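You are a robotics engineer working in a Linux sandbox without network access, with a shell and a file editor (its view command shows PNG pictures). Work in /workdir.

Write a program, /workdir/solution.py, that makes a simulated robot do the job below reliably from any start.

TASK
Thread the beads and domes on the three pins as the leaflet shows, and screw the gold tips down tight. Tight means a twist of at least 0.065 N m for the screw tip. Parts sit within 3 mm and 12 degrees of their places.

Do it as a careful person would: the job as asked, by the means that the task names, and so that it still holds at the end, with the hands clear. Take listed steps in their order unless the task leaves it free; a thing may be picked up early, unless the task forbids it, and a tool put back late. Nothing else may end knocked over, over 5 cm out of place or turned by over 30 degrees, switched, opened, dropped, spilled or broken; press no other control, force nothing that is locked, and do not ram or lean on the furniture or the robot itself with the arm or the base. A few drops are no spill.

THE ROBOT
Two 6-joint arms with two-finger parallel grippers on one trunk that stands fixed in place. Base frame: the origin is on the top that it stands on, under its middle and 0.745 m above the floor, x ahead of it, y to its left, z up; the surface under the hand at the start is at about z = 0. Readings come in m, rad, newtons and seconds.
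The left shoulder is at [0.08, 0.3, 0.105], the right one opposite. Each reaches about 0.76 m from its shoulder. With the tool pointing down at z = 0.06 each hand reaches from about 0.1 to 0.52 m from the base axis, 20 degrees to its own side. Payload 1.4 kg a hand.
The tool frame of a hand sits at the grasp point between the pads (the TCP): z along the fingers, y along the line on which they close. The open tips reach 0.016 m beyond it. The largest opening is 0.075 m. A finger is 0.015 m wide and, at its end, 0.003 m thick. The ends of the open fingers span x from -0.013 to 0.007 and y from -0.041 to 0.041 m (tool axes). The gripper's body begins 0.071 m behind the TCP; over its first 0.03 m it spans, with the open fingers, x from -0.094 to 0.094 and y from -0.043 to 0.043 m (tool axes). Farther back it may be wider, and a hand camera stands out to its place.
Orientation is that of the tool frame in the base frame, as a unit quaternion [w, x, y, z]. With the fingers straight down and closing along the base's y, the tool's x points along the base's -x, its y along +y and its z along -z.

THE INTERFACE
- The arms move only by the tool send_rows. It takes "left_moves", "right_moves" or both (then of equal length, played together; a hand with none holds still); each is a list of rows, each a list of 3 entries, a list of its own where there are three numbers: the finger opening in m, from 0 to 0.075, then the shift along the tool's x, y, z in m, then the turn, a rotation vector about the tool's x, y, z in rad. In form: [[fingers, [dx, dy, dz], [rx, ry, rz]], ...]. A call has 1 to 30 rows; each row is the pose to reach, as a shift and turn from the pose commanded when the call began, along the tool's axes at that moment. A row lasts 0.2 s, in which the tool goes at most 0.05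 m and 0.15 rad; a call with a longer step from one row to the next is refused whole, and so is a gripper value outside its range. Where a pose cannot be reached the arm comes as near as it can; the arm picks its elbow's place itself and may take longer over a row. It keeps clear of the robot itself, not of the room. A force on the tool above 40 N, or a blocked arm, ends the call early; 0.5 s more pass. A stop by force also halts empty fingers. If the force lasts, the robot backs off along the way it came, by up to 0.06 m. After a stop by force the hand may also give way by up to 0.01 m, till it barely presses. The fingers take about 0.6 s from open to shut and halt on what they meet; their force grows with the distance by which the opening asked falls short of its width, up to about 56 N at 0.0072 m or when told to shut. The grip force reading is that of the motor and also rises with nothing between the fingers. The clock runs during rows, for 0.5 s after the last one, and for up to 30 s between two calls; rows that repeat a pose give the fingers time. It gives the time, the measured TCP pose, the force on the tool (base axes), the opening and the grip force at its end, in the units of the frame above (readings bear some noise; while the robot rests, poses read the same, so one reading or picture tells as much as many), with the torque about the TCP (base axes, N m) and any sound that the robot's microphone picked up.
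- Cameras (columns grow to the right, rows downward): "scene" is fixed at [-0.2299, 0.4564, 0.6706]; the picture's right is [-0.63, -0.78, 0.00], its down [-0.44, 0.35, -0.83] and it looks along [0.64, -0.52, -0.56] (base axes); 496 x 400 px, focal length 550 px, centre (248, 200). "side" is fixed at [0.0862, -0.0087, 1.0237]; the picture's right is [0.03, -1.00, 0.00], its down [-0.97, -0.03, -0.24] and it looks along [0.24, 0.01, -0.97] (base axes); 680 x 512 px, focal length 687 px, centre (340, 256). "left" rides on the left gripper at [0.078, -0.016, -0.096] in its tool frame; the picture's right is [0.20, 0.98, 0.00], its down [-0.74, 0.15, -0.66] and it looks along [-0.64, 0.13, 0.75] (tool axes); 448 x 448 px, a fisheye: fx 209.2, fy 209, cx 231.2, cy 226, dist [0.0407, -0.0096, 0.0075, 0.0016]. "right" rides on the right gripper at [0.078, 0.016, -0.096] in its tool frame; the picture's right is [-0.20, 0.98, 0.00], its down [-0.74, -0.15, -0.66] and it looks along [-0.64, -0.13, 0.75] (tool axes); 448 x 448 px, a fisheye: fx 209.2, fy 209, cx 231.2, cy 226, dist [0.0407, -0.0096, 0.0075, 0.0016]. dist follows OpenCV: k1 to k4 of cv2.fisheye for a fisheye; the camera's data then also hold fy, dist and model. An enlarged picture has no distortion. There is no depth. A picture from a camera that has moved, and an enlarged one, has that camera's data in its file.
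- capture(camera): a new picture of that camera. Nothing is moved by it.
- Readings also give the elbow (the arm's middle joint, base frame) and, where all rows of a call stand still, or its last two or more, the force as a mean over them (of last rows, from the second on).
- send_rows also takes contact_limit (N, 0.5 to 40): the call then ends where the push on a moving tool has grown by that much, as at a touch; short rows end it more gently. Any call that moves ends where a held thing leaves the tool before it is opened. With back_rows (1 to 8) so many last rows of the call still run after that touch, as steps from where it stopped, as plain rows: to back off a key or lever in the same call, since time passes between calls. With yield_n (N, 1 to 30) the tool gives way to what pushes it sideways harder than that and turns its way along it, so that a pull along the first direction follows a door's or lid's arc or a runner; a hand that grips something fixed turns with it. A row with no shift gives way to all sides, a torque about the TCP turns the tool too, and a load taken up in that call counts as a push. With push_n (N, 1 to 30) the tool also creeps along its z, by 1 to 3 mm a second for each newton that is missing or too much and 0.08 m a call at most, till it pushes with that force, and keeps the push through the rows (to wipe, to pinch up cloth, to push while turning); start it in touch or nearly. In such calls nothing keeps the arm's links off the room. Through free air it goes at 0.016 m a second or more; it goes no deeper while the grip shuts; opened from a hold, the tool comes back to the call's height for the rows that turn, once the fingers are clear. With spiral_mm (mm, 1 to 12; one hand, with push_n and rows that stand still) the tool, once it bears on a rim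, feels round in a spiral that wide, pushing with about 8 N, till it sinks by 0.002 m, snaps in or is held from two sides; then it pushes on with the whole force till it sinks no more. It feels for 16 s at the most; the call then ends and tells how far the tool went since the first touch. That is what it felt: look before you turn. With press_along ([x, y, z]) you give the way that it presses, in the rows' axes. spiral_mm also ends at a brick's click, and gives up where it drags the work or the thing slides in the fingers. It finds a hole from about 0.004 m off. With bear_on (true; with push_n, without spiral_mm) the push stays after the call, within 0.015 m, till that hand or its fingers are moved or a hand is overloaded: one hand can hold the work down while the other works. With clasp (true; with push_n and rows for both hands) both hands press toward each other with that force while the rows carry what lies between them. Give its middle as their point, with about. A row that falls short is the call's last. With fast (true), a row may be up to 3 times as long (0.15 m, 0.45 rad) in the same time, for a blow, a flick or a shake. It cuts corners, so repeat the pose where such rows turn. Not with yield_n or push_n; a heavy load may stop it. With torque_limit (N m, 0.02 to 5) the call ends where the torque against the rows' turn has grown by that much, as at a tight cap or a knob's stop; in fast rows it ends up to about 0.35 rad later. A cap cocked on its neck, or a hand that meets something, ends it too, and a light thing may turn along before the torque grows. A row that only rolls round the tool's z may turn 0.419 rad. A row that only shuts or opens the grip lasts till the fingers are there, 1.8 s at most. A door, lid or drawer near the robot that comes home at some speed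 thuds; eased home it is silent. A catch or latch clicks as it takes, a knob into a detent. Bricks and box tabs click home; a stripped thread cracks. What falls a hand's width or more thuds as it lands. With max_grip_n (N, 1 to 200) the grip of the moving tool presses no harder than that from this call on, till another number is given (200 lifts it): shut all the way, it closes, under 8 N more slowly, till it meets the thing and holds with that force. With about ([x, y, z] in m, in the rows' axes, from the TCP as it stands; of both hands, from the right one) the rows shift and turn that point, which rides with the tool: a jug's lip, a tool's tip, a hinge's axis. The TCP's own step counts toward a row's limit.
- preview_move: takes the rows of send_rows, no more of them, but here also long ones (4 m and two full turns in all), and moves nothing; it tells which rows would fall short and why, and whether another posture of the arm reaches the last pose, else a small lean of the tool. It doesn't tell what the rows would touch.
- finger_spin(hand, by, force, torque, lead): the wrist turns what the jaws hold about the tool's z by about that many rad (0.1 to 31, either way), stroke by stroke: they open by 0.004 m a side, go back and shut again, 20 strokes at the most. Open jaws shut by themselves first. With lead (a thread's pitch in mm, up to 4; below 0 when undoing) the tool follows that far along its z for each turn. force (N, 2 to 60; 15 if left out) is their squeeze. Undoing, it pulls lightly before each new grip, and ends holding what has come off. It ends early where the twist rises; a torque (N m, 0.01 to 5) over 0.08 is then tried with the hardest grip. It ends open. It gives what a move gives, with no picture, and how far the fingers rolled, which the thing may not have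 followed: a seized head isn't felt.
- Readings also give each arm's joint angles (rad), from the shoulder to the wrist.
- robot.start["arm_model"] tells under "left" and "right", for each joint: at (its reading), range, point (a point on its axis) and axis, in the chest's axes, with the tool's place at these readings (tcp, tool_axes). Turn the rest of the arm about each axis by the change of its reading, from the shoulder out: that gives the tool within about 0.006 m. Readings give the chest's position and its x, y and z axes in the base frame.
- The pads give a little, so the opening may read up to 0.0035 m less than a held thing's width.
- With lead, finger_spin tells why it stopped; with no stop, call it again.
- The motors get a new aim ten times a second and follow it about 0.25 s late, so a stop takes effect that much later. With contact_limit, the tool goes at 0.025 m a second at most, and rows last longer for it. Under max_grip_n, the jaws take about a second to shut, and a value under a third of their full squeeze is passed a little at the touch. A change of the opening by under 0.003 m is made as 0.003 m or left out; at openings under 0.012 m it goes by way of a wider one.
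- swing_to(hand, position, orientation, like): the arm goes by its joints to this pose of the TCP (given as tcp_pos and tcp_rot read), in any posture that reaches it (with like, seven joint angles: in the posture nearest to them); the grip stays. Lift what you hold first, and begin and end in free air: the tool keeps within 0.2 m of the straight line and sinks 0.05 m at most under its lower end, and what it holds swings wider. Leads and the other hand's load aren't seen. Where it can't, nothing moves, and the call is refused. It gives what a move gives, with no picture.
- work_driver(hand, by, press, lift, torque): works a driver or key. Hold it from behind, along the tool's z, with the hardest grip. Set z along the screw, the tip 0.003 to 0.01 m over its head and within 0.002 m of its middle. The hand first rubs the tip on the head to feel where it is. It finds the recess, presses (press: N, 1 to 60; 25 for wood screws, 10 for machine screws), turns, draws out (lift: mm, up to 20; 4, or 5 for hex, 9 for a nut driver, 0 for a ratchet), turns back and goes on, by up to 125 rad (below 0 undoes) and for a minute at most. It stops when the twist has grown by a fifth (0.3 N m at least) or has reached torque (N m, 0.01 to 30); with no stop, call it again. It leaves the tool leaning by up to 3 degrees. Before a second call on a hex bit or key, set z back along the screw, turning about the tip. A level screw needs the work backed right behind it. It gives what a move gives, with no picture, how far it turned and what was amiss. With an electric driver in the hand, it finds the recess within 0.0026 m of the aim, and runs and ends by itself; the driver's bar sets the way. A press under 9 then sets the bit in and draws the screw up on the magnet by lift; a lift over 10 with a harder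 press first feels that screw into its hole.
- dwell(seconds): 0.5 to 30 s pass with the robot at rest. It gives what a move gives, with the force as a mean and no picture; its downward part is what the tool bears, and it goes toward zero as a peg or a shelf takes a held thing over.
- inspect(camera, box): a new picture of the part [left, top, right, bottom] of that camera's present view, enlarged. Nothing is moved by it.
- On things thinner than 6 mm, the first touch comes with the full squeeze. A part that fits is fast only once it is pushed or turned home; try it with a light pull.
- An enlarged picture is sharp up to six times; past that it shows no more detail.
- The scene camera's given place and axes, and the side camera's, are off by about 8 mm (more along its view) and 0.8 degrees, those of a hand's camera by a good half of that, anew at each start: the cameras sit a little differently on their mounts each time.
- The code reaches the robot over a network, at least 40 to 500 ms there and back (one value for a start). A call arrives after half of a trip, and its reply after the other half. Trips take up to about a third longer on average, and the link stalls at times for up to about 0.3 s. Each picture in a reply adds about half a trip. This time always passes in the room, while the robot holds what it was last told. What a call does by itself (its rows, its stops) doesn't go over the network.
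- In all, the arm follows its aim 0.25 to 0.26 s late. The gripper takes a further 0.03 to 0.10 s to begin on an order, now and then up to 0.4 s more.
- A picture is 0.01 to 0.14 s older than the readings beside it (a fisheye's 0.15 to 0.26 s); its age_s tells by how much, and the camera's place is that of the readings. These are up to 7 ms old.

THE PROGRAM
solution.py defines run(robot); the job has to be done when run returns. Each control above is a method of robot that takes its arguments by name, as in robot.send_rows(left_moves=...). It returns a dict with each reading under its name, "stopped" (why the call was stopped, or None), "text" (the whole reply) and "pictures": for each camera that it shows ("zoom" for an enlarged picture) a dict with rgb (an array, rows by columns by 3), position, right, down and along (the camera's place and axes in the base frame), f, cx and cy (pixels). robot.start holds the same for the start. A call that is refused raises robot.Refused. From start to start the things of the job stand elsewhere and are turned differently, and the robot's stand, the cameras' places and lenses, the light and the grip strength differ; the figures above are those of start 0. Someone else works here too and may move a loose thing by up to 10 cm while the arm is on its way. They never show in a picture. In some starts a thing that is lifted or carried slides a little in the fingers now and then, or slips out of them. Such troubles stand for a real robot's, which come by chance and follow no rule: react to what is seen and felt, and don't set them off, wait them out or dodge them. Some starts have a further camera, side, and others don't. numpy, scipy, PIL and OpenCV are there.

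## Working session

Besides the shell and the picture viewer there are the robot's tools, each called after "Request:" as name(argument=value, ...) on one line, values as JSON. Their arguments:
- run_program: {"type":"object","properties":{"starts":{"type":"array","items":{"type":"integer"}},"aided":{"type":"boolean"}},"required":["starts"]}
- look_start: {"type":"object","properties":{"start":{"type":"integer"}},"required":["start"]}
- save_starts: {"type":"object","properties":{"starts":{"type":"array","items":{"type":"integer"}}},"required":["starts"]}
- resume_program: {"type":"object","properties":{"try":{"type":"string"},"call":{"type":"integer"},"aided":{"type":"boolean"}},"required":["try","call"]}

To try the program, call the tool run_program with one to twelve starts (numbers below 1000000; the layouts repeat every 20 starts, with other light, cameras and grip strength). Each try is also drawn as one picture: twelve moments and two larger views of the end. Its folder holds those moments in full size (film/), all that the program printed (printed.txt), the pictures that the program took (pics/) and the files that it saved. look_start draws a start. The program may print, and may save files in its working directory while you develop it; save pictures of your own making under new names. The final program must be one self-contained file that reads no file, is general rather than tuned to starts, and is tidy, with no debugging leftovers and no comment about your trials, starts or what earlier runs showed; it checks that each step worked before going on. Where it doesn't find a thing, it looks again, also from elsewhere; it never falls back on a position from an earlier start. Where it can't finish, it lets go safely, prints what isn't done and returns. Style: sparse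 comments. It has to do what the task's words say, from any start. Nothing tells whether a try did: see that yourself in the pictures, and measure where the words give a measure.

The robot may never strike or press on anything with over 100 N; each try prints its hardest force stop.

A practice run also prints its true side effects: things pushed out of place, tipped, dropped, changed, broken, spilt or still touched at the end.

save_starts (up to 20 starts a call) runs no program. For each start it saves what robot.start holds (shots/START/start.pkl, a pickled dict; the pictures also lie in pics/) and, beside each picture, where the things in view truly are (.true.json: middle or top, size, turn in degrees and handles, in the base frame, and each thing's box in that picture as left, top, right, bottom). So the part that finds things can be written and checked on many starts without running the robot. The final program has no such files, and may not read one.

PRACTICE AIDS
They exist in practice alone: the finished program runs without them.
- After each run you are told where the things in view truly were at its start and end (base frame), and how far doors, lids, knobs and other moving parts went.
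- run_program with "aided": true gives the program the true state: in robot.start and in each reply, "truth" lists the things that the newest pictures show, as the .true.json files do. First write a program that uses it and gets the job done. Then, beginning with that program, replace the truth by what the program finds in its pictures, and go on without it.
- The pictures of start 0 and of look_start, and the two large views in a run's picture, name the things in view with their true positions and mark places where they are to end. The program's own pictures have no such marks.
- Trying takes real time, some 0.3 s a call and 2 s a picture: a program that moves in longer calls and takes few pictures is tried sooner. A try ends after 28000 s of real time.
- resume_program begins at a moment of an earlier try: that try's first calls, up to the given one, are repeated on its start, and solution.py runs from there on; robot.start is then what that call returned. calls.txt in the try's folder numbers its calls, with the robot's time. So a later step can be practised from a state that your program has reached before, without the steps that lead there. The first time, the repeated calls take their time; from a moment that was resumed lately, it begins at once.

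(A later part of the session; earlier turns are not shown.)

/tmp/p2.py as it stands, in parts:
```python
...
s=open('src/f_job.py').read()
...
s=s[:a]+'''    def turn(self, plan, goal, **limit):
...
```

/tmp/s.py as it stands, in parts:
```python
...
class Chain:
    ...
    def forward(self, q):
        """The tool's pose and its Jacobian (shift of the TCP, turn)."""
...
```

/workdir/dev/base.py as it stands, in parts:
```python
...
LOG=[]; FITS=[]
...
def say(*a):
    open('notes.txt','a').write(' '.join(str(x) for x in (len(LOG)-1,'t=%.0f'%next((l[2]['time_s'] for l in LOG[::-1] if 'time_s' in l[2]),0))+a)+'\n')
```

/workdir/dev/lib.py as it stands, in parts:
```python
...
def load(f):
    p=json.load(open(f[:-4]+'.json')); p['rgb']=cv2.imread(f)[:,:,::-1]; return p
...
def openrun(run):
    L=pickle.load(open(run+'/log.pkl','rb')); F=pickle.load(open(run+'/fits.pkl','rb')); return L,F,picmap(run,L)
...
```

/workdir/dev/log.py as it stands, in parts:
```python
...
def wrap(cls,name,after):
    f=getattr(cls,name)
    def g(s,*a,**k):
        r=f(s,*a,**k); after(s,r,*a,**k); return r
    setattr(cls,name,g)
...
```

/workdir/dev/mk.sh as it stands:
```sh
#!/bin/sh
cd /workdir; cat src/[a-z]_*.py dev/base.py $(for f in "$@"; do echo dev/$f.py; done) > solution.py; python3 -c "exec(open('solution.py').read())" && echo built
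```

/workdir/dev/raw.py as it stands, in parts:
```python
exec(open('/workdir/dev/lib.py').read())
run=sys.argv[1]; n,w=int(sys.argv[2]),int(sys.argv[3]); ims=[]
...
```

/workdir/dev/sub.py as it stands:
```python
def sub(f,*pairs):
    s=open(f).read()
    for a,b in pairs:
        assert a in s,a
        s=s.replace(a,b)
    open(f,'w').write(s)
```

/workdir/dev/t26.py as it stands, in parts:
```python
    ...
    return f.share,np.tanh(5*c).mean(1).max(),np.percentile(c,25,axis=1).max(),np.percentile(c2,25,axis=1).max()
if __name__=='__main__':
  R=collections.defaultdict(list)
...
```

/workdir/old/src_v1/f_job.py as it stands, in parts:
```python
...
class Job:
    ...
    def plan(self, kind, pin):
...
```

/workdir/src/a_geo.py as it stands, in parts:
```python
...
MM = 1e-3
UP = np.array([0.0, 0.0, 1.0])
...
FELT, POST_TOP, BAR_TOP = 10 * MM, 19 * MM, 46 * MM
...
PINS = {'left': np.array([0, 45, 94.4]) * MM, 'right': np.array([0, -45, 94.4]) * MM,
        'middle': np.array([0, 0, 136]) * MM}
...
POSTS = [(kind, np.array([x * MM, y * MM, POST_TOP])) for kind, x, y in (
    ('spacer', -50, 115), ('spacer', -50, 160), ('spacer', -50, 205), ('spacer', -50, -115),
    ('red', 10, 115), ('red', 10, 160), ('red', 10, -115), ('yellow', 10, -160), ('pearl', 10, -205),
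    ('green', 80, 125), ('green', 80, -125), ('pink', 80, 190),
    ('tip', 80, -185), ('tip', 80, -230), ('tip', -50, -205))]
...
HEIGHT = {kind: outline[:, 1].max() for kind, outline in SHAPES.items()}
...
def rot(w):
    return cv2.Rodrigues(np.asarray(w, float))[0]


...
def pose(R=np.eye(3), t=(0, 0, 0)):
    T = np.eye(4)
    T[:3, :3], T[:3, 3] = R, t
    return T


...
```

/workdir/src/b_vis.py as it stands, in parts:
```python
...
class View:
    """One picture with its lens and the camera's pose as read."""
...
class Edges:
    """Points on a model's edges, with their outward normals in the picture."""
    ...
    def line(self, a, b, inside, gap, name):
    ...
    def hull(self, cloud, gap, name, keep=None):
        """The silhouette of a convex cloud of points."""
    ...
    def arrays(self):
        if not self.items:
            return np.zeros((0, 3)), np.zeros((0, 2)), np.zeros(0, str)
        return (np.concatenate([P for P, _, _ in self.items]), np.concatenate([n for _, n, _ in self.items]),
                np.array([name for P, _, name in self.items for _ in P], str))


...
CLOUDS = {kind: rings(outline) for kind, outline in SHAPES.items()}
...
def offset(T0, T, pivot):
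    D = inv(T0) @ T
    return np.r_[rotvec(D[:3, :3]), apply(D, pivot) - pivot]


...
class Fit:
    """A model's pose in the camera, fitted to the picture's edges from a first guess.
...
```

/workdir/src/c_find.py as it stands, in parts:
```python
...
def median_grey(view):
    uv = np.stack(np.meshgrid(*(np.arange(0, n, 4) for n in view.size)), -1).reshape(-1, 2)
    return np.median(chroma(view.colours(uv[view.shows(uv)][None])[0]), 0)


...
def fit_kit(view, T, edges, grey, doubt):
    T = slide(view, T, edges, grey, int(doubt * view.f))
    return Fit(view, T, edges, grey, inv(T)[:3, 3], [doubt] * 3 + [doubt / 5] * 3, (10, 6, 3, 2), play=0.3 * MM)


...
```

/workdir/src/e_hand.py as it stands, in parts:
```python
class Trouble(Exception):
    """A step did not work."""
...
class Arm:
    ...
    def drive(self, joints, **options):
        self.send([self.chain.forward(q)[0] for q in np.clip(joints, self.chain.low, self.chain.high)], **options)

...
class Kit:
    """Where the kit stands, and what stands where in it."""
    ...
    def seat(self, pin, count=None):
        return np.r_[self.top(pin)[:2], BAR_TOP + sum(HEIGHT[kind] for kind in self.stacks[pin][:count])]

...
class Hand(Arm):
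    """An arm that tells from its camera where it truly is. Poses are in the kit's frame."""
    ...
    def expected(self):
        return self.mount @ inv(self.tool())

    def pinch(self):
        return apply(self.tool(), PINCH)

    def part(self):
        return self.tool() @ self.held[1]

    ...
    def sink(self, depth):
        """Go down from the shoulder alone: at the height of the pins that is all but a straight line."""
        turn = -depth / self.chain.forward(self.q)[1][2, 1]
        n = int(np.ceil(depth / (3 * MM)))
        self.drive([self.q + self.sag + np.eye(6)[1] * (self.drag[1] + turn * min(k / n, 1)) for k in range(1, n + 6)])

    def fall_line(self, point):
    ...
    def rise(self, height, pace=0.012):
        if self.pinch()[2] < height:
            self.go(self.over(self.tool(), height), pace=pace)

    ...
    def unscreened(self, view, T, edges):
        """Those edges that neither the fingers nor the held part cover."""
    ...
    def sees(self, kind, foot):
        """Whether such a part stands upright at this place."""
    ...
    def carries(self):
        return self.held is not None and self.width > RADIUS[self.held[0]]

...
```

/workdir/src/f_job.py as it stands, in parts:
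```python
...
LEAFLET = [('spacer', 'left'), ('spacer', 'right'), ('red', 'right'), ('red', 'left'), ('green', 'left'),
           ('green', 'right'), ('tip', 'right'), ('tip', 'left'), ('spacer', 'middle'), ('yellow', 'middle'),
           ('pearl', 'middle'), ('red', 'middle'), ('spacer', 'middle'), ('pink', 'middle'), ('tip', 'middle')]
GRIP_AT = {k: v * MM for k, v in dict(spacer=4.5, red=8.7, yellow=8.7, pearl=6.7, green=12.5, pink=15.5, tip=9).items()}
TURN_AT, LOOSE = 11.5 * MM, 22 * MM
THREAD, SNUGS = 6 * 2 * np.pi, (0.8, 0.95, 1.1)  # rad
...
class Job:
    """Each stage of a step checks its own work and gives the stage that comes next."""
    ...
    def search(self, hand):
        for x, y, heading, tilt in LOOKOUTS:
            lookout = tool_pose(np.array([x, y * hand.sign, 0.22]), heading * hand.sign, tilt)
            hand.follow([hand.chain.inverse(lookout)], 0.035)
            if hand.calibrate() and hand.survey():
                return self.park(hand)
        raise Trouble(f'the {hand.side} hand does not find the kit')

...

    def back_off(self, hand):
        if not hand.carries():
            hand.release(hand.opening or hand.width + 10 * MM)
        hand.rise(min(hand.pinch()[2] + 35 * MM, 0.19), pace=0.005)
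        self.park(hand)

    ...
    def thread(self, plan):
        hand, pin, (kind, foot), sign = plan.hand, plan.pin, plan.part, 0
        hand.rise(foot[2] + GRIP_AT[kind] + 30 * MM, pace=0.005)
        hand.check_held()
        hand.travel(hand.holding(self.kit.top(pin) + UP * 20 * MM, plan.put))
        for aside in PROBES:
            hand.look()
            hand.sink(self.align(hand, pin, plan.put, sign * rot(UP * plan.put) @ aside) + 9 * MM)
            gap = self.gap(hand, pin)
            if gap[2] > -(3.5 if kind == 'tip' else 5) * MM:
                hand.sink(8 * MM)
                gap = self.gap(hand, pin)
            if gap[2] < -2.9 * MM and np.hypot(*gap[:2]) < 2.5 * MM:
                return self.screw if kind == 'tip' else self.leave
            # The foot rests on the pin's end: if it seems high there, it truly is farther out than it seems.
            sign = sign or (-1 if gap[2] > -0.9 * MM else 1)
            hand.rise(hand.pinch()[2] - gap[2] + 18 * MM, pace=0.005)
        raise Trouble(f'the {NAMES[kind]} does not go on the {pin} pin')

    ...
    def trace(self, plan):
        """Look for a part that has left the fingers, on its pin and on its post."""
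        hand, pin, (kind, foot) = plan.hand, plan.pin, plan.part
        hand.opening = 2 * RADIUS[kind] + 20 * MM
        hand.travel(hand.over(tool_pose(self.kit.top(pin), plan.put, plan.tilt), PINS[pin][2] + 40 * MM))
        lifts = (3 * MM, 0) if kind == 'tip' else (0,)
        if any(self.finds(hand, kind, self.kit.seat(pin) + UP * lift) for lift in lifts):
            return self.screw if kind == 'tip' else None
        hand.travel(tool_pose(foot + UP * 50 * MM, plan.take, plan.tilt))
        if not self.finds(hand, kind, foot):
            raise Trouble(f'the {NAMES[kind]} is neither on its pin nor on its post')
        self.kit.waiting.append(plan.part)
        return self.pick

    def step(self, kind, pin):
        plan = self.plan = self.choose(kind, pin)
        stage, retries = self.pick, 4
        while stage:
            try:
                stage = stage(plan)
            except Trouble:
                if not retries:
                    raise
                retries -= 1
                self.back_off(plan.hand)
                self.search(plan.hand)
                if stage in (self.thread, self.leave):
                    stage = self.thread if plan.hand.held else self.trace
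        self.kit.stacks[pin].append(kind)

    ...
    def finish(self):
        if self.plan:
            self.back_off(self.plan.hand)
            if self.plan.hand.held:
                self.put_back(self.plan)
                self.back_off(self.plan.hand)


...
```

```bash
cd /workdir; cat dev/base.py; cat dev/cock.py; cat dev/sub.py; cat > dev/t42.py <<'E'
import glob,sys,re
for f in sorted(sum([glob.glob(f'runs/{n}_*/notes.txt') for n in sys.argv[1:]],[])):
    cur=None;out=[]
    for l in list(open(f))+['PLAN x x x']:
        if 'PLAN' in l:
            if cur and cur[0]=='tip': print(f[5:-10][:3],f[14:-10],*cur[1:],' '.join(out))
            cur=l.split('PLAN')[1].split()[:3];out=[]
        elif ' gap ' in l: out.append(re.search(r'\[.*?\]',l)[0])
        elif 'TROUBLE' in l: out.append('T')
E
python3 dev/t42.py 026 020
```

```text
# ======== dev only
import pickle, time, os, traceback
np.set_printoptions(precision=2,suppress=True,linewidth=200)
LOG=[]; FITS=[]
class Rec:
    def __init__(s,robot): s.r=robot; s.start=robot.start; s.last=robot.start; s.Refused=robot.Refused; LOG.append(('start',{},s.strip(robot.start),None))
    def strip(s,r):
        d=dict(r); d['pictures']={c:{k:v for k,v in p.items() if k!='rgb'} for c,p in r.get('pictures',{}).items()}; return d
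    def __getattr__(s,n):
        def f(**k):
            r=getattr(s.r,n)(**k); LOG.append((n,k,s.strip(r),[x.name for x in traceback.extract_stack()[-9:-1]]))
            if 'left_tcp_pos' in r: s.last=r
            return r
        return f
def save(): pickle.dump(LOG,open('log.pkl','wb')); pickle.dump(FITS,open('fits.pkl','wb'))
_fi=Fit.__init__
def _fit(s,view,T,edges,*a,**k):
    def e(T):
        r=edges(T); s.P,s.n,s.names=r; s.hit=np.ones(len(s.P),bool); return r
    _fi(s,view,T,e,*a,**k); FITS.append(dict(call=len(LOG)-1,T0=T,by=[x.name for x in traceback.extract_stack()[-5:-1]],**s.__dict__))
Fit.__init__=_fit
def say(*a):
    open('notes.txt','a').write(' '.join(str(x) for x in (len(LOG)-1,'t=%.0f'%next((l[2]['time_s'] for l in LOG[::-1] if 'time_s' in l[2]),0))+a)+'\n')
STEPS=[('tip','right'),('tip','left')]
_h=Hand.holding
def holding(s,foot,heading):
    a=np.radians(7 if foot[1]<0 else 13)
    R=rot(unit(np.cross(s.outward(foot),UP))*a)
    return pose(R,foot-R@foot)@_h(s,foot,heading)
Hand.holding=holding
import inspect as _i
def align(self, hand, pin, heading, bias):
        near, fall = False, hand.fall_line(self.kit.top(pin))
        for _ in range(10):
            if not near:
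                hand.go(hand.holding(self.kit.top(pin) + bias + UP * 6 * MM, heading), pace=0.005)
            gap = self.gap(hand, pin) - bias
            near = np.hypot(*gap[:2]) < 8 * MM
            if near and np.linalg.norm(gap + gap[2] * fall) < 0.7 * MM and gap[2] < 8 * MM:
                return gap[2]
            if near:
                hand.shift(-gap - np.clip(gap[2], 3 * MM, 6 * MM) * fall, 0.35 * MM)
        raise Trouble('x')
Job.align=align
THREAD=7
wrap(Job,'centre',lambda s,r,*a: say('   true',tru()))
_s=Kit.seat
def seat(s,pin,count=None):
    return _s(s,pin,count) if __import__('sys')._getframe(1).f_code.co_name=='kit_edges' else np.r_[s.top(pin)[:2],0.0885]
Kit.seat=seat
def sub(f,*pairs):
    s=open(f).read()
    for a,b in pairs:
        assert a in s,a
        s=s.replace(a,b)
    open(f,'w').write(s)
020 132 right right [-0.6 -0.6 6.5] [0.5 -0.1 6.8] [0.1 0.4 -5.4]
020 132 left right [-0.7 -0.8 1.6] [0.0 1.4 2.7] [-0.0 -0.3 2.8] [0.2 -0.0 -4.4]
020 132 middle right [1.7 1.0 5.1] [-0.4 -1.0 4.7] [-0.5 0.5 4.7] [0.2 -0.2 -4.4]
020 133 right right [-0.2 -0.3 6.8] [0.2 0.1 -4.7]
020 133 left right [0.8 -0.8 2.3] [0.4 1.7 1.8] [0.5 -0.0 1.9] [0.2 -0.1 -4.8]
020 133 middle right [0.5 -0.2 5.4] [0.0 -0.2 5.3] [0.7 -0.5 -5.0]
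020 134 right right [1.4 -0.4 6.9] [0.2 -0.1 6.6] [-0.0 -0.1 -4.3]
020 134 left right [2.7 0.0 8.9] [0.0 -0.3 3.6] [0.6 -0.0 -5.5]
020 134 middle right [2.1 1.0 5.4] [-0.3 0.6 5.1] [0.8 -0.1 -5.1]
020 135 right right [0.8 -0.1 7.4] [-0.2 -0.1 -4.9]
020 135 left right [1.3 -1.7 7.2] [0.2 -0.3 7.0] [0.5 0.2 -5.0]
020 135 middle right [1.3 0.8 5.2] [-0.7 0.6 5.0] [-0.3 0.1 -4.3]
020 136 right right [-0.4 -0.6 7.6] [0.2 2.0 3.9] [0.3 -0.0 3.9] [-0.8 0.0 -4.8]
020 136 left right [-0.5 -0.3 4.0] [-0.6 -0.1 -0.6] [-0.3 0.2 -3.9]
020 136 middle right [1.2 -1.4 3.8] [-0.1 -0.2 3.7] [0.3 -0.0 -4.8]
020 137 right left [-0.1 0.2 7.3] [-0.5 0.2 -4.3] T T T
020 138 right right [0.5 -0.6 8.2] [0.3 1.7 7.5] [0.2 -0.3 6.4] [-0.1 0.1 -4.2]
020 138 left right [-0.5 -2.6 3.6] [0.6 -0.3 3.6] [0.4 -0.4 -0.9] [-0.1 -0.2 -3.7]
020 138 middle right [0.7 -0.1 2.0] [0.1 1.6 2.7] [-0.7 0.4 2.7] [-0.4 -0.2 -3.7]
020 139 right right [-0.1 -0.4 4.7] [-0.3 -0.2 -4.1]
020 139 left right [-0.8 -3.5 5.3] [-0.5 -0.4 5.3] [-0.1 0.6 5.4] [0.1 0.2 -4.4]
020 139 middle right [0.8 -0.1 2.8] [-0.2 -0.0 2.7] [0.3 0.1 -4.8] T T T T T
020 140 right right [-0.1 0.4 6.2] [-0.3 0.3 -0.7] [-0.3 0.2 -0.7] [0.3 -0.6 3.8] [-0.8 1.9 3.8] [-0.6 -0.7 3.7] [-1.0 -0.5 -3.5]
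020 140 left right [0.9 -0.8 5.0] [0.3 -1.1 4.6] [0.2 1.2 4.9] [0.2 -0.8 4.7] [0.3 0.8 4.8] [0.2 -0.3 4.8] [-0.6 -0.2 -4.1]
020 140 middle right [1.0 -1.9 3.8] [0.0 0.2 3.7] [0.3 0.1 -4.4]
020 141 right right [-0.2 -0.3 4.9] [-0.3 -0.1 -4.6]
020 141 left right [0.1 -1.6 2.6] [0.1 -0.3 2.6] [0.1 -0.1 -4.1]
020 141 middle right [0.6 -0.2 1.9] [0.1 -0.2 2.1] [0.0 -0.3 -4.6]
020 144 right right [1.3 1.0 9.0] [-0.0 -0.3 4.8] [-0.2 -0.3 -4.8]
020 144 left right [-0.1 -0.5 7.0] [0.0 -0.5 -0.9] [0.1 -0.3 -4.1]
020 144 middle right [0.1 -1.6 3.6] [0.1 1.7 3.6] [-0.1 -0.8 3.4] [-0.2 0.1 3.5] [0.4 -0.3 -4.8]
020 151 right right [0.7 -0.2 6.2] [0.6 -0.1 -4.8]
020 151 left right [0.7 -0.2 1.8] [-0.3 -0.2 -2.2] [0.2 -0.1 -4.2]
020 151 middle right [1.5 0.7 4.4] [-0.3 -0.3 4.2] [0.2 -0.1 -4.6]
026 121179 right right [0.3 -1.3 3.5] [0.3 -0.8 3.6] [0.3 0.2 3.5] [1.0 0.2 -5.9]
026 121179 left right [-0.3 -3.0 2.6] [-0.2 0.0 2.5] [0.1 -0.1 -4.2]
026 121179 middle right [0.1 -3.3 0.9] [-0.1 -0.4 2.7] [0.4 -0.4 -4.5]
026 255726 right right [1.2 -1.3 7.0] [0.2 2.2 7.0] [0.2 0.0 6.9] [-0.4 0.3 -4.1]
026 255726 left right [0.2 -1.6 3.1] [0.1 -0.3 3.1] [0.5 -0.2 -5.0]
026 255726 middle right [-1.0 -0.5 2.5] [-0.4 -1.2 2.7] [-0.3 -0.4 2.6] [0.0 0.1 -5.0]
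026 500827 right right [0.8 -0.9 8.2] [0.4 1.7 7.1] [-0.4 -1.5 6.9] [-0.0 1.0 7.3] [0.2 -0.6 6.1] [0.2 0.1 -4.2]
026 500827 left right [-1.5 -1.2 4.4] [0.4 -1.2 4.5] [0.2 0.2 4.8] [-0.3 0.2 -3.7] T
026 500827 middle right [0.8 -0.5 6.6] [-1.1 0.6 6.6] [-0.3 -0.2 6.5] [0.2 -0.3 -4.5]
026 508385 right right [0.5 0.3 5.1] [-0.2 0.3 -4.8]
026 508385 left right [0.1 -0.5 3.6] [0.2 -0.2 -4.7]
026 508385 middle right [-0.1 1.4 4.1] [-0.2 0.3 4.2] [0.2 0.0 -4.7]
026 510209 right right [-0.5 -0.5 4.4] [-0.0 -0.9 4.4] [-0.2 1.7 4.4] [0.2 -0.8 4.4] [0.1 0.2 4.4] [-0.1 -0.2 -4.9]
026 510209 left right [0.5 -0.1 7.7] [0.2 0.1 -4.3]
026 510209 middle right [3.0 -1.3 4.4] [-0.5 -0.4 3.7] [0.5 -0.3 -4.9]
026 583440 right right [1.5 -0.4 5.2] [-0.5 0.0 5.2] [-0.4 -0.2 -4.2]
026 583440 left right [0.7 1.2 3.4] [-0.1 -1.2 3.9] [0.1 0.2 3.8] [0.4 0.3 -4.7]
026 583440 middle right [0.6 -0.9 2.4] [-0.6 -0.6 2.0] [-0.4 0.3 2.2] [-0.1 -0.2 -3.9]
026 604923 right right [0.4 1.1 5.1] [0.7 -1.6 5.1] [0.4 1.2 5.0] [-0.7 -1.6 5.1] [0.9 0.9 5.1] [-0.4 -0.0 4.8] [-0.6 -0.0 -4.0]
026 604923 left right [0.9 -1.8 6.4] [0.2 2.5 6.8] [-0.6 -0.3 6.7] [0.6 0.6 6.9] [-1.5 -0.7 6.4] [-0.2 0.7 6.8] [-0.1 -0.4 6.5] [0.3 -0.2 -4.3]
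026 604923 middle right [1.2 1.2 1.7] [-0.3 -1.3 1.1] [-0.2 0.5 2.5] [-0.2 0.0 -4.1]
026 680288 right right [-1.6 0.7 5.7] [0.3 -1.3 6.0] [0.2 -0.0 6.0] [-0.1 -0.2 -4.3]
026 680288 left right [0.2 0.7 8.8] [0.4 -1.4 6.0] [0.4 0.7 6.1] [0.5 -0.4 6.0] [0.3 0.0 -4.2]
026 680288 middle right [0.2 -0.1 5.7] [-0.7 -0.9 5.3] [-0.9 0.4 5.5] [-0.1 -0.5 -3.7]
026 766882 right right [-0.2 -0.4 6.2] [0.0 -0.2 -4.7]
026 766882 left right [1.3 -1.2 7.3] [-0.6 -0.1 7.2] [0.1 -0.4 5.1] [-0.1 -0.3 -4.4]
026 766882 middle right [-0.7 0.3 2.4] [-0.6 -0.0 -3.7]
026 859277 right left [0.0 -0.9 6.3] [-0.1 -0.5 6.4] [-0.1 -0.4 -4.6]
026 859277 left left [-0.2 -0.0 7.8] [-0.4 0.5 -4.2]
026 859277 middle left [-0.2 -1.4 6.2] [-0.3 0.8 6.2] [-0.3 0.2 6.2] [0.1 0.0 -4.7]
026 899961 right right [1.0 0.1 6.6] [-0.0 0.1 5.9] [-0.1 -0.1 -4.3]
026 899961 left right [0.5 -0.3 3.1] [-0.0 0.2 -4.3]
026 899961 middle right [2.8 -0.1 3.5] [0.3 3.1 3.2] [0.4 -1.1 3.1] [-0.7 -0.3 3.1] [-0.4 -0.0 -4.0]
026 934610 right left [-0.5 -0.5 6.4] [-0.2 0.8 6.6] [0.3 -0.4 6.6] [0.0 -0.1 -4.5]
026 934610 left left [1.0 0.3 6.8] [-0.2 -0.8 6.7] [-0.0 0.3 6.7] [-0.1 0.7 -4.2]
026 934610 middle left [-0.6 -0.7 7.3] [-0.8 1.2 7.0] [-0.3 0.1 7.1] [0.3 -0.3 -4.0]
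```

```bash
cd /workdir; cat > dev/t43.py <<'E'
exec(open('/workdir/dev/lib.py').read())
def fake(f):
    h=Hand.__new__(Hand); h.mount=f['mount']; h.held=f['held']; h.width=f['width']; k=h.kit=Kit(); k.slid=f['kslid']; k.stacks=f['stacks']
    k.waiting=[p for p in POSTS if any(np.allclose(p[1],w[1]) for w in f['waiting'])]; h.tool=lambda: f['tool']; return h
def tests(h,view,pin):
    top=h.kit.top(pin); hung=h.expected()@pose(t=h.part()[:3,3]+UP*4.4*MM-top)
    def edges(T):
        P,n,names=h.edges(view)(T); ok=P[:,2]>BAR_TOP
        return P[ok],n[ok],names[ok]
    fit=fit_kit(view,hung,edges,h.grey,0.02)
    kind=h.kit.stacks[pin][-1]; foot=h.kit.seat(pin,-1)
    def e2(T):
        e=Edges(view,T); e.hull(CLOUDS[kind]+foot,2,kind,lambda P:P[:,2]>foot[2]+2*MM); return h.unscreened(view,T,e.arrays())
    f2=Fit(view,hung,e2,None,foot,[1e-5]*3+[0.5*MM]*3,(5,2),score=any_change,floor=0.045)
    return fit.share,offset(hung,fit.T,top)[5]*1e3,f2.share,np.linalg.norm(offset(hung,f2.T,foot)[3:])*1e3
if __name__=='__main__':
  rows=[]
  for run in sorted(glob.glob('runs/026_*')):
    L,F,PM=openrun(run)
    for i,f in enumerate(F):
        if 'gap' in f['by'] and 'tool' in f and f['held'][0]=='tip':
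            h=fake(f); h.grey=median_grey(View(load(f'{run}/pics/000_{f["side"]}.png')))
            pin=min(PINS,key=lambda p:np.linalg.norm(h.part()[:3,3]-PINS[p]))
            rows.append((h.part()[2,3]*1e3-PINS[pin][2]*1e3,list(PINS).index(pin))+tests(h,View(load(PM[f['call']])),pin))
  rows=np.array(sorted(rows)); print(rows[rows[:,0]<0]); r=rows[rows[:,0]>0]; print(len(r)); print(r[:12]); print(r.min(0),r.max(0))
E
time python3 dev/t43.py
```

```text
[[-5.87  1.    0.81  0.16  0.8   0.34]
 [-5.02  0.    0.71 -0.14  0.7   0.29]
 [-4.91  2.    0.62  0.21  0.73  0.71]
 [-4.84  1.    0.74 -0.17  0.88  0.37]
 [-4.83  1.    0.79 -0.45  0.79  0.36]
 [-4.8   2.    0.65  0.33  0.77  0.57]
 [-4.79  2.    0.7  -0.44  0.88  0.91]
 [-4.66  2.    0.59 -0.71  0.79  0.4 ]
 [-4.64  1.    0.75 -0.07  0.77  0.37]
 [-4.58  1.    0.8   0.19  0.84  0.16]
 [-4.57  1.    0.71 -0.18  0.78  0.33]
 [-4.57  0.    0.75 -0.21  0.77  0.36]
 [-4.57  0.    0.76 -0.53  0.86  0.78]
 [-4.47  2.    0.61  0.01  0.84  0.63]
 [-4.39  2.    0.53 -0.21  0.88  1.02]
 [-4.34  1.    0.84 -0.27  0.82  0.26]
 [-4.33  1.    0.84  0.17  0.83  0.31]
 [-4.29  0.    0.89 -0.1   0.85  0.22]
 [-4.26  0.    0.67 -0.19  0.82  0.48]
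 [-4.22  1.    0.78 -0.21  0.84  0.41]
 [-4.2   1.    0.81 -0.07  0.78  0.74]
 [-4.18  0.    0.75 -0.2   0.69  0.53]
 [-4.17  0.    0.79 -0.69  0.87  0.71]
 [-4.16  0.    0.68 -0.46  0.71  0.47]
 [-4.16  0.    0.68 -0.19  0.81  0.73]
 [-4.14  0.    0.76  0.21  0.82  0.58]
 [-4.12  0.    0.63 -0.28  0.75  0.45]
 [-4.04  1.    0.71 -0.49  0.68  0.54]
 [-4.01  2.    0.74 -0.58  0.92  0.84]
 [-3.99  2.    0.72 -0.39  0.81  0.44]
 [-3.97  2.    0.68 -0.41  0.89  0.63]
 [-3.94  1.    0.91 -0.19  0.86  0.38]
 [-3.92  2.    0.68 -0.31  0.86  0.63]
 [-3.63  2.    0.58  0.52  0.84  0.77]
 [-3.53  0.    0.79 -1.79  0.72  0.6 ]
 [-3.53  2.    0.65 -1.04  0.76  0.78]]
99
[[ 1.05  2.    0.7  -5.4   0.42  0.32]
 [ 1.76  2.    0.66 -5.92  0.39  0.58]
 [ 2.09  2.    0.67 -6.46  0.47  0.75]
 [ 2.17  2.    0.64 -6.33  0.48  0.22]
 [ 2.44  2.    0.58 -8.25  0.37  0.42]
 [ 2.45  2.    0.63 -6.67  0.38  0.92]
 [ 2.5   2.    0.67 -6.65  0.47  0.48]
 [ 2.56  2.    0.58 -8.01  0.25  0.24]
 [ 2.59  0.    0.39  1.61  0.32  0.2 ]
 [ 2.61  2.    0.62 -7.27  0.4   0.38]
 [ 2.66  2.    0.63 -7.23  0.41  0.59]
 [ 2.68  0.    0.55  0.3   0.19  0.56]]
[ 1.05  0.    0.2  -8.25  0.05  0.05] [8.83 2.   0.76 3.49 0.48 1.96]
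real	0m11.752s
user	0m10.916s
sys	0m0.550s
```

```bash
cd /workdir; cat > dev/t44.py <<'E'
import glob,sys,re,collections
import numpy as np
C=collections.Counter()
for f in sorted(sum([glob.glob(f'runs/{n}_*/notes.txt') for n in sys.argv[1:]],[])):
    cur=None;out=[]
    for l in list(open(f))+['PLAN x x x']:
        if 'PLAN' in l:
            if cur:
                z=[float(o[1:-1].split()[2]) for o in out]; C[cur[0]]+=1
                k=[i for i in range(len(z)-1) if z[i]<0.3 and z[i+1]>1.0]
                if k: print(f[5:8],f[14:-10],*cur,len(k),' '.join(o for o,zz in zip(out,z) if zz<0.3))
            cur=l.split('PLAN')[1].split()[:3];out=[]
        elif ' gap ' in l: out.append(re.search(r'\[.*?\]',l)[0])
print(C)
E
python3 dev/t44.py 026 020; ls runs | cut -c1-3 | uniq -c | tail -14
```

```text
020 139 green left left 1 [0.8 0.0 -1.0] [0.7 0.0 -1.1] [0.3 0.4 -8.9]
020 140 tip right right 1 [-0.3 0.3 -0.7] [-0.3 0.2 -0.7] [-1.0 -0.5 -3.5]
026 766882 pink middle left 1 [1.4 -1.5 0.0] [0.8 0.6 -6.7]
026 899961 pink middle left 1 [1.0 -0.8 -0.0] [0.6 0.4 -8.6]
Counter({'spacer': 94, 'red': 71, 'tip': 70, 'green': 48, 'yellow': 23, 'pearl': 23, 'pink': 23})
      1 014
      1 015
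      1 016
      1 017
      2 018
     12 019
     12 020
      4 021
      1 022
      1 023
      1 024
      2 025
     12 026
     12 027
```

```bash
cd /workdir; cp -r src old/src_v4; python3 - <<'E'
exec(open('dev/sub.py').read())
sub('src/e_hand.py',
('''        """Go down from the shoulder alone: at the height of the pins that is all but a straight line."""
        turn = -depth / self.chain.forward(self.q)[1][2, 1]
        n = int(np.ceil(depth / (3 * MM)))
        self.drive([self.q + self.sag + np.eye(6)[1] * (self.drag[1] + turn * min(k / n, 1)) for k in range(1, n + 6)])
''','''        """Go down, or up, from the shoulder alone: at the height of the pins that is all but a straight line."""
        turn = -depth / self.chain.forward(self.q)[1][2, 1]
        n, drag = int(np.ceil(abs(depth) / (3 * MM))), np.sign(turn) * self.drag[1]
        self.drive([self.q + self.sag + np.eye(6)[1] * (drag + turn * min(k / n, 1)) for k in range(1, n + 6)])
'''))
sub('src/f_job.py',
("TURN_AT, LOOSE = 11.5 * MM, 22 * MM","TURN_AT, LOOSE, UNSCREWED = 11.5 * MM, 22 * MM, 2.7 * MM"),
('''    def back_off(self, hand):
        if not hand.carries():
''','''    def caught(self, plan):
        """Whether a held tip has caught its thread: then the dome follows a short lift, and the bar is set back."""
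        if plan.part[0] != 'tip':
            return False
        hand, dome = plan.hand, self.kit.stacks[plan.pin][-1]
        hand.sink(-7 * MM)
        follows = hand.sees(dome, hand.part()[:3, 3] - UP * (HEIGHT[dome] + UNSCREWED))
        if follows:
            hand.sink(10 * MM)
        return follows

    def back_off(self, plan):
        hand = plan.hand
        if not hand.carries() or self.caught(plan):
'''),
("            if gap[2] < -2.9 * MM and np.hypot(*gap[:2]) < 2.5 * MM:\n","            if (gap[2] < -2.9 * MM and np.hypot(*gap[:2]) < 2.5 * MM) or self.caught(plan):\n"),
("            hand.rise(hand.pinch()[2] - gap[2] + 18 * MM, pace=0.005)","            hand.rise(self.kit.top(pin)[2] + GRIP_AT[kind] + 18 * MM, pace=0.005)"),
("lifts = (3 * MM, 0)","lifts = (UNSCREWED, 0)"),
("self.back_off(plan.hand)","self.back_off(plan)"),
("self.back_off(self.plan.hand)","self.back_off(self.plan)"))
E
cat > dev/catch.py <<'E'
STEPS=LEAFLET
DONE=set()
def once(k):
    if k in DONE: return False
    DONE.add(k); say('INJECT',k); return True
CUR=[None]; LIE=[0]
wrap(Job,'choose',lambda s,p,*a: CUR.__setitem__(0,a))
_al=Job.align
def align(s,hand,pin,heading,bias):
    LIE[0]=0
    if CUR[0][0]=='tip':
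        if once(('miss',pin)): bias=rot(UP*heading)@np.array({'right':[2.6,0,0],'left':[0,2.6,0],'middle':[2.3,0,0]}[pin])*MM
        elif once(('lie',pin)):
            r=_al(s,hand,pin,heading,0*bias); LIE[0]=1; return r
    return _al(s,hand,pin,heading,bias)
Job.align=align
_g=Job.gap
def gap(s,hand,pin):
    g=_g(s,hand,pin)
    if LIE[0] and pin=='left': LIE[0]=0; raise Trouble('lost sight')
    return g*[1,1,0] if LIE[0] else g
Job.gap=gap
def _c(s,r,p): LIE[0]=0; p.part[0]=='tip' and say('CAUGHT',r)
wrap(Job,'caught',_c)
wrap(Hand,'sees',lambda s,r,*a: s.held and say('   true',tru()))
_sk=Hand.sink
def sink(s,d):
    z=s.pinch(); _sk(s,d)
    if CUR[0][0]=='tip': say('  sink %.1f'%(d*1e3),mm(s.pinch()-z),LOG[-1][2][s.side+'_wrist_force'],tru())
Hand.sink=sink
E
dev/mk.sh log catch
```

```text
built
```

Request:
run_program(starts=[657939,859277,140,136], aided=true)

```text
start 657939: the program ran to its end; ended at 1447 s after 793 calls; force stops 0; side effects: none; picture: runs/028_start657939/film.png
truly, at the start (base frame, m): spacer bead middle [0.277, 0.134, 0.023], turned -84.0 degrees; silk bead middle [0.337, 0.14, 0.028], turned -84.0 degrees; small dome middle [0.406, 0.157, 0.027], turned -84.0 degrees; spacer bead middle [0.273, 0.178, 0.023], turned -84.0 degrees; silk bead middle [0.332, 0.184, 0.028], turned -84.0 degrees; small dome middle [0.43, -0.092, 0.027], turned -84.0 degrees; spacer bead middle [0.268, 0.223, 0.023], turned -84.0 degrees; silk bead middle [0.364, -0.134, 0.028], turned -84.0 degrees; pearl bead middle [0.369, -0.179, 0.026], turned -84.0 degrees; silk bead middle [0.36, -0.089, 0.028], turned -84.0 degrees; spacer bead middle [0.3, -0.095, 0.023], turned -84.0 degrees; large dome middle [0.399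, 0.221, 0.028], turned -84.0 degrees; screw tip middle [0.436, -0.152, 0.03], turned -84.0 degrees; screw tip middle [0.441, -0.197, 0.03], turned -84.0 degrees; screw tip middle [0.309, -0.185, 0.03], turned -84.0 degrees; orange t-shirt middle [0.318, 0.464, 0.032], its own corners (two of the hem, then the upper outer ends) [[0.239, 0.451, 0.001], [0.311, 0.467, 0.001], [0.376, 0.37, 0.001], [0.256, 0.535, 0.001]], the middle of its top edge [0.403, 0.449, 0.005], 20% lying open
truly, at the end (base frame, m): spacer bead middle [0.335, 0.068, 0.05], turned -33.0 degrees; silk bead middle [0.335, 0.069, 0.063], turned -16.0 degrees; small dome middle [0.335, 0.069, 0.079], turned 65.0 degrees; spacer bead middle [0.338, 0.023, 0.05], turned -101.0 degrees; silk bead middle [0.338, 0.024, 0.093], turned -101.0 degrees; small dome middle [0.343, -0.022, 0.079], turned 170.0 degrees; spacer bead middle [0.338, 0.024, 0.105], turned -125.0 degrees; silk bead middle [0.339, 0.024, 0.063], turned -95.0 degrees; pearl bead middle [0.338, 0.023, 0.078], turned -53.0 degrees; silk bead middle [0.343, -0.022, 0.063], turned 15.0 degrees; spacer bead middle [0.343, -0.021, 0.05], turned -25.0 degrees; large dome middle [0.339, 0.024, 0.119], turned 81.0 degrees; screw tip middle [0.334, 0.069, 0.098], turned -84.0 degrees; screw tip middle [0.339, 0.024, 0.139], turned -107.0 degrees; screw tip middle [0.343, -0.021, 0.098], turned -91.0 degrees; orange t-shirt middle [0.318, 0.464, 0.032], its own corners (two of the hem, then the upper outer ends) [[0.239, 0.451, 0.001], [0.311, 0.467, 0.001], [0.376, 0.37, 0.001], [0.256, 0.535, 0.001]], the middle of its top edge [0.403, 0.449, 0.005], 20% lying open

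start 859277: the program ran to its end; ended at 1260 s after 696 calls; force stops 0; side effects: none; picture: runs/028_start859277/film.png
truly, at the start (base frame, m): spacer bead middle [0.278, 0.234, 0.023], turned -85.0 degrees; silk bead middle [0.338, 0.24, 0.028], turned -85.0 degrees; small dome middle [0.407, 0.257, 0.027], turned -85.0 degrees; spacer bead middle [0.274, 0.279, 0.023], turned -85.0 degrees; silk bead middle [0.334, 0.285, 0.028], turned -85.0 degrees; small dome middle [0.43, 0.008, 0.027], turned -85.0 degrees; spacer bead middle [0.27, 0.324, 0.023], turned -85.0 degrees; silk bead middle [0.364, -0.034, 0.028], turned -85.0 degrees; pearl bead middle [0.368, -0.078, 0.026], turned -85.0 degrees; silk bead middle [0.36, 0.011, 0.028], turned -85.0 degrees; spacer bead middle [0.3, 0.005, 0.023], turned -85.0 degrees; large dome middle [0.4, 0.321, 0.028], turned -85.0 degrees; screw tip middle [0.436, -0.052, 0.03], turned -85.0 degrees; screw tip middle [0.44, -0.097, 0.03], turned -85.0 degrees; screw tip middle [0.309, -0.084, 0.03], turned -85.0 degrees; lumba bar middle [0.339, 0.125, 0.076], turned -85.0 degrees
truly, at the end (base frame, m): spacer bead middle [0.335, 0.17, 0.05], turned -107.0 degrees; silk bead middle [0.335, 0.17, 0.063], turned -107.0 degrees; small dome middle [0.335, 0.17, 0.079], turned -107.0 degrees; spacer bead middle [0.339, 0.125, 0.05], turned -128.0 degrees; silk bead middle [0.339, 0.125, 0.093], turned -104.0 degrees; small dome middle [0.343, 0.08, 0.079], turned -88.0 degrees; spacer bead middle [0.339, 0.125, 0.105], turned -157.0 degrees; silk bead middle [0.339, 0.125, 0.063], turned -69.0 degrees; pearl bead middle [0.339, 0.125, 0.078], turned -81.0 degrees; silk bead middle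 [0.343, 0.08, 0.063], turned -77.0 degrees; spacer bead middle [0.343, 0.08, 0.05], turned -45.0 degrees; large dome middle [0.339, 0.125, 0.119], turned -116.0 degrees; screw tip middle [0.335, 0.17, 0.098], turned -103.0 degrees; screw tip middle [0.339, 0.125, 0.139], turned -129.0 degrees; screw tip middle [0.343, 0.08, 0.098], turned -101.0 degrees; orange t-shirt middle [0.32, 0.564, 0.032], its own corners (two of the hem, then the upper outer ends) [[0.242, 0.552, 0.001], [0.313, 0.567, 0.001], [0.378, 0.471, 0.001], [0.258, 0.636, 0.001]], the middle of its top edge [0.406, 0.55, 0.005], 20% lying open

start 140: the program ran to its end; ended at 1399 s after 807 calls; force stops 0; side effects: none; picture: runs/028_start140/film.png
truly, at the start (base frame, m): spacer bead middle [0.298, 0.088, 0.023], turned -86.0 degrees; silk bead middle [0.357, 0.092, 0.028], turned -86.0 degrees; small dome middle [0.427, 0.107, 0.027], turned -86.0 degrees; spacer bead middle [0.294, 0.133, 0.023], turned -86.0 degrees; silk bead middle [0.354, 0.137, 0.028], turned -86.0 degrees; small dome middle [0.444, -0.142, 0.027], turned -86.0 degrees; spacer bead middle [0.291, 0.178, 0.023], turned -86.0 degrees; silk bead middle [0.377, -0.182, 0.028], turned -86.0 degrees; pearl bead middle [0.38, -0.227, 0.026], turned -86.0 degrees; silk bead middle [0.374, -0.137, 0.028], turned -86.0 degrees; spacer bead middle [0.314, -0.142, 0.023], turned -86.0 degrees; large dome middle [0.422, 0.172, 0.028], turned -86.0 degrees; screw tip middle [0.449, -0.202, 0.03], turned -86.0 degrees; screw tip middle [0.452, -0.247, 0.03], turned -86.0 degrees; screw tip middle [0.32, -0.231, 0.03], turned -86.0 degrees; orange t-shirt middle [0.347, 0.417, 0.032], its own corners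 (two of the hem, then the upper outer ends) [[0.269, 0.407, 0.001], [0.34, 0.42, 0.001], [0.403, 0.322, 0.001], [0.287, 0.489, 0.001]], the middle of its top edge [0.433, 0.4, 0.005], 20% lying open
truly, at the end (base frame, m): spacer bead middle [0.353, 0.021, 0.05], turned 172.0 degrees; silk bead middle [0.353, 0.021, 0.063], turned -109.0 degrees; small dome middle [0.353, 0.022, 0.079], turned -1.0 degrees; spacer bead middle [0.356, -0.024, 0.05], turned -97.0 degrees; silk bead middle [0.356, -0.024, 0.093], turned -104.0 degrees; small dome middle [0.358, -0.068, 0.079], turned 117.0 degrees; spacer bead middle [0.356, -0.024, 0.105], turned -103.0 degrees; silk bead middle [0.355, -0.023, 0.063], turned -79.0 degrees; pearl bead middle [0.356, -0.024, 0.078], turned -59.0 degrees; silk bead middle [0.358, -0.068, 0.063], turned 6.0 degrees; spacer bead middle [0.358, -0.069, 0.05], turned -16.0 degrees; large dome middle [0.356, -0.024, 0.119], turned 40.0 degrees; screw tip middle [0.353, 0.021, 0.098], turned -82.0 degrees; screw tip middle [0.356, -0.024, 0.139], turned -108.0 degrees; screw tip middle [0.359, -0.069, 0.098], turned -88.0 degrees; orange t-shirt middle [0.347, 0.417, 0.032], its own corners (two of the hem, then the upper outer ends) [[0.269, 0.407, 0.001], [0.34, 0.42, 0.001], [0.403, 0.322, 0.001], [0.287, 0.489, 0.001]], the middle of its top edge [0.433, 0.4, 0.005], 20% lying open

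start 136: the program ran to its end; ended at 1643 s after 775 calls; force stops 0; side effects: none; picture: runs/028_start136/film.png
truly, at the start (base frame, m): spacer bead middle [0.24, 0.095, 0.023], turned -84.0 degrees; silk bead middle [0.299, 0.101, 0.028], turned -84.0 degrees; small dome middle [0.368, 0.118, 0.027], turned -84.0 degrees; spacer bead middle [0.235, 0.14, 0.023], turned -84.0 degrees; silk bead middle [0.295, 0.146, 0.028], turned -84.0 degrees; small dome middle [0.393, -0.131, 0.027], turned -84.0 degrees; spacer bead middle [0.231, 0.184, 0.023], turned -84.0 degrees; silk bead middle [0.327, -0.173, 0.028], turned -84.0 degrees; pearl bead middle [0.331, -0.218, 0.026], turned -84.0 degrees; silk bead middle [0.322, -0.128, 0.028], turned -84.0 degrees; spacer bead middle [0.262, -0.134, 0.023], turned -84.0 degrees; large dome middle [0.362, 0.182, 0.028], turned -84.0 degrees; screw tip middle [0.399, -0.191, 0.03], turned -84.0 degrees; screw tip middle [0.403, -0.236, 0.03], turned -84.0 degrees; screw tip middle [0.271, -0.224, 0.03], turned -84.0 degrees; orange t-shirt middle [0.28, 0.425, 0.032], its own corners (two of the hem, then the upper outer ends) [[0.202, 0.412, 0.001], [0.273, 0.428, 0.001], [0.339, 0.332, 0.001], [0.218, 0.496, 0.001]], the middle of its top edge [0.366, 0.411, 0.005], 20% lying open
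truly, at the end (base frame, m): spacer bead middle [0.297, 0.03, 0.05], turned 128.0 degrees; silk bead middle [0.297, 0.03, 0.063], turned -127.0 degrees; small dome middle [0.297, 0.031, 0.079], turned -84.0 degrees; spacer bead middle [0.301, -0.015, 0.05], turned -74.0 degrees; silk bead middle [0.301, -0.015, 0.093], turned -75.0 degrees; small dome middle [0.305, -0.06, 0.079], turned 9.0 degrees; spacer bead middle [0.301, -0.015, 0.105], turned -75.0 degrees; silk bead middle [0.301, -0.015, 0.063], turned -94.0 degrees; pearl bead middle [0.301, -0.015, 0.078], turned -24.0 degrees; silk bead middle [0.305, -0.06, 0.063], turned -34.0 degrees; spacer bead middle [0.305, -0.06, 0.05], turned -56.0 degrees; large dome middle [0.301, -0.015, 0.119], turned -92.0 degrees; screw tip middle [0.297, 0.03, 0.098], turned -68.0 degrees; screw tip middle [0.301, -0.015, 0.139], turned -90.0 degrees; screw tip middle [0.305, -0.059, 0.098], turned -70.0 degrees; orange t-shirt middle [0.28, 0.425, 0.032], its own corners (two of the hem, then the upper outer ends) [[0.202, 0.412, 0.001], [0.273, 0.428, 0.001], [0.339, 0.332, 0.001], [0.218, 0.496, 0.001]], the middle of its top edge [0.366, 0.411, 0.005], 20% lying open
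```

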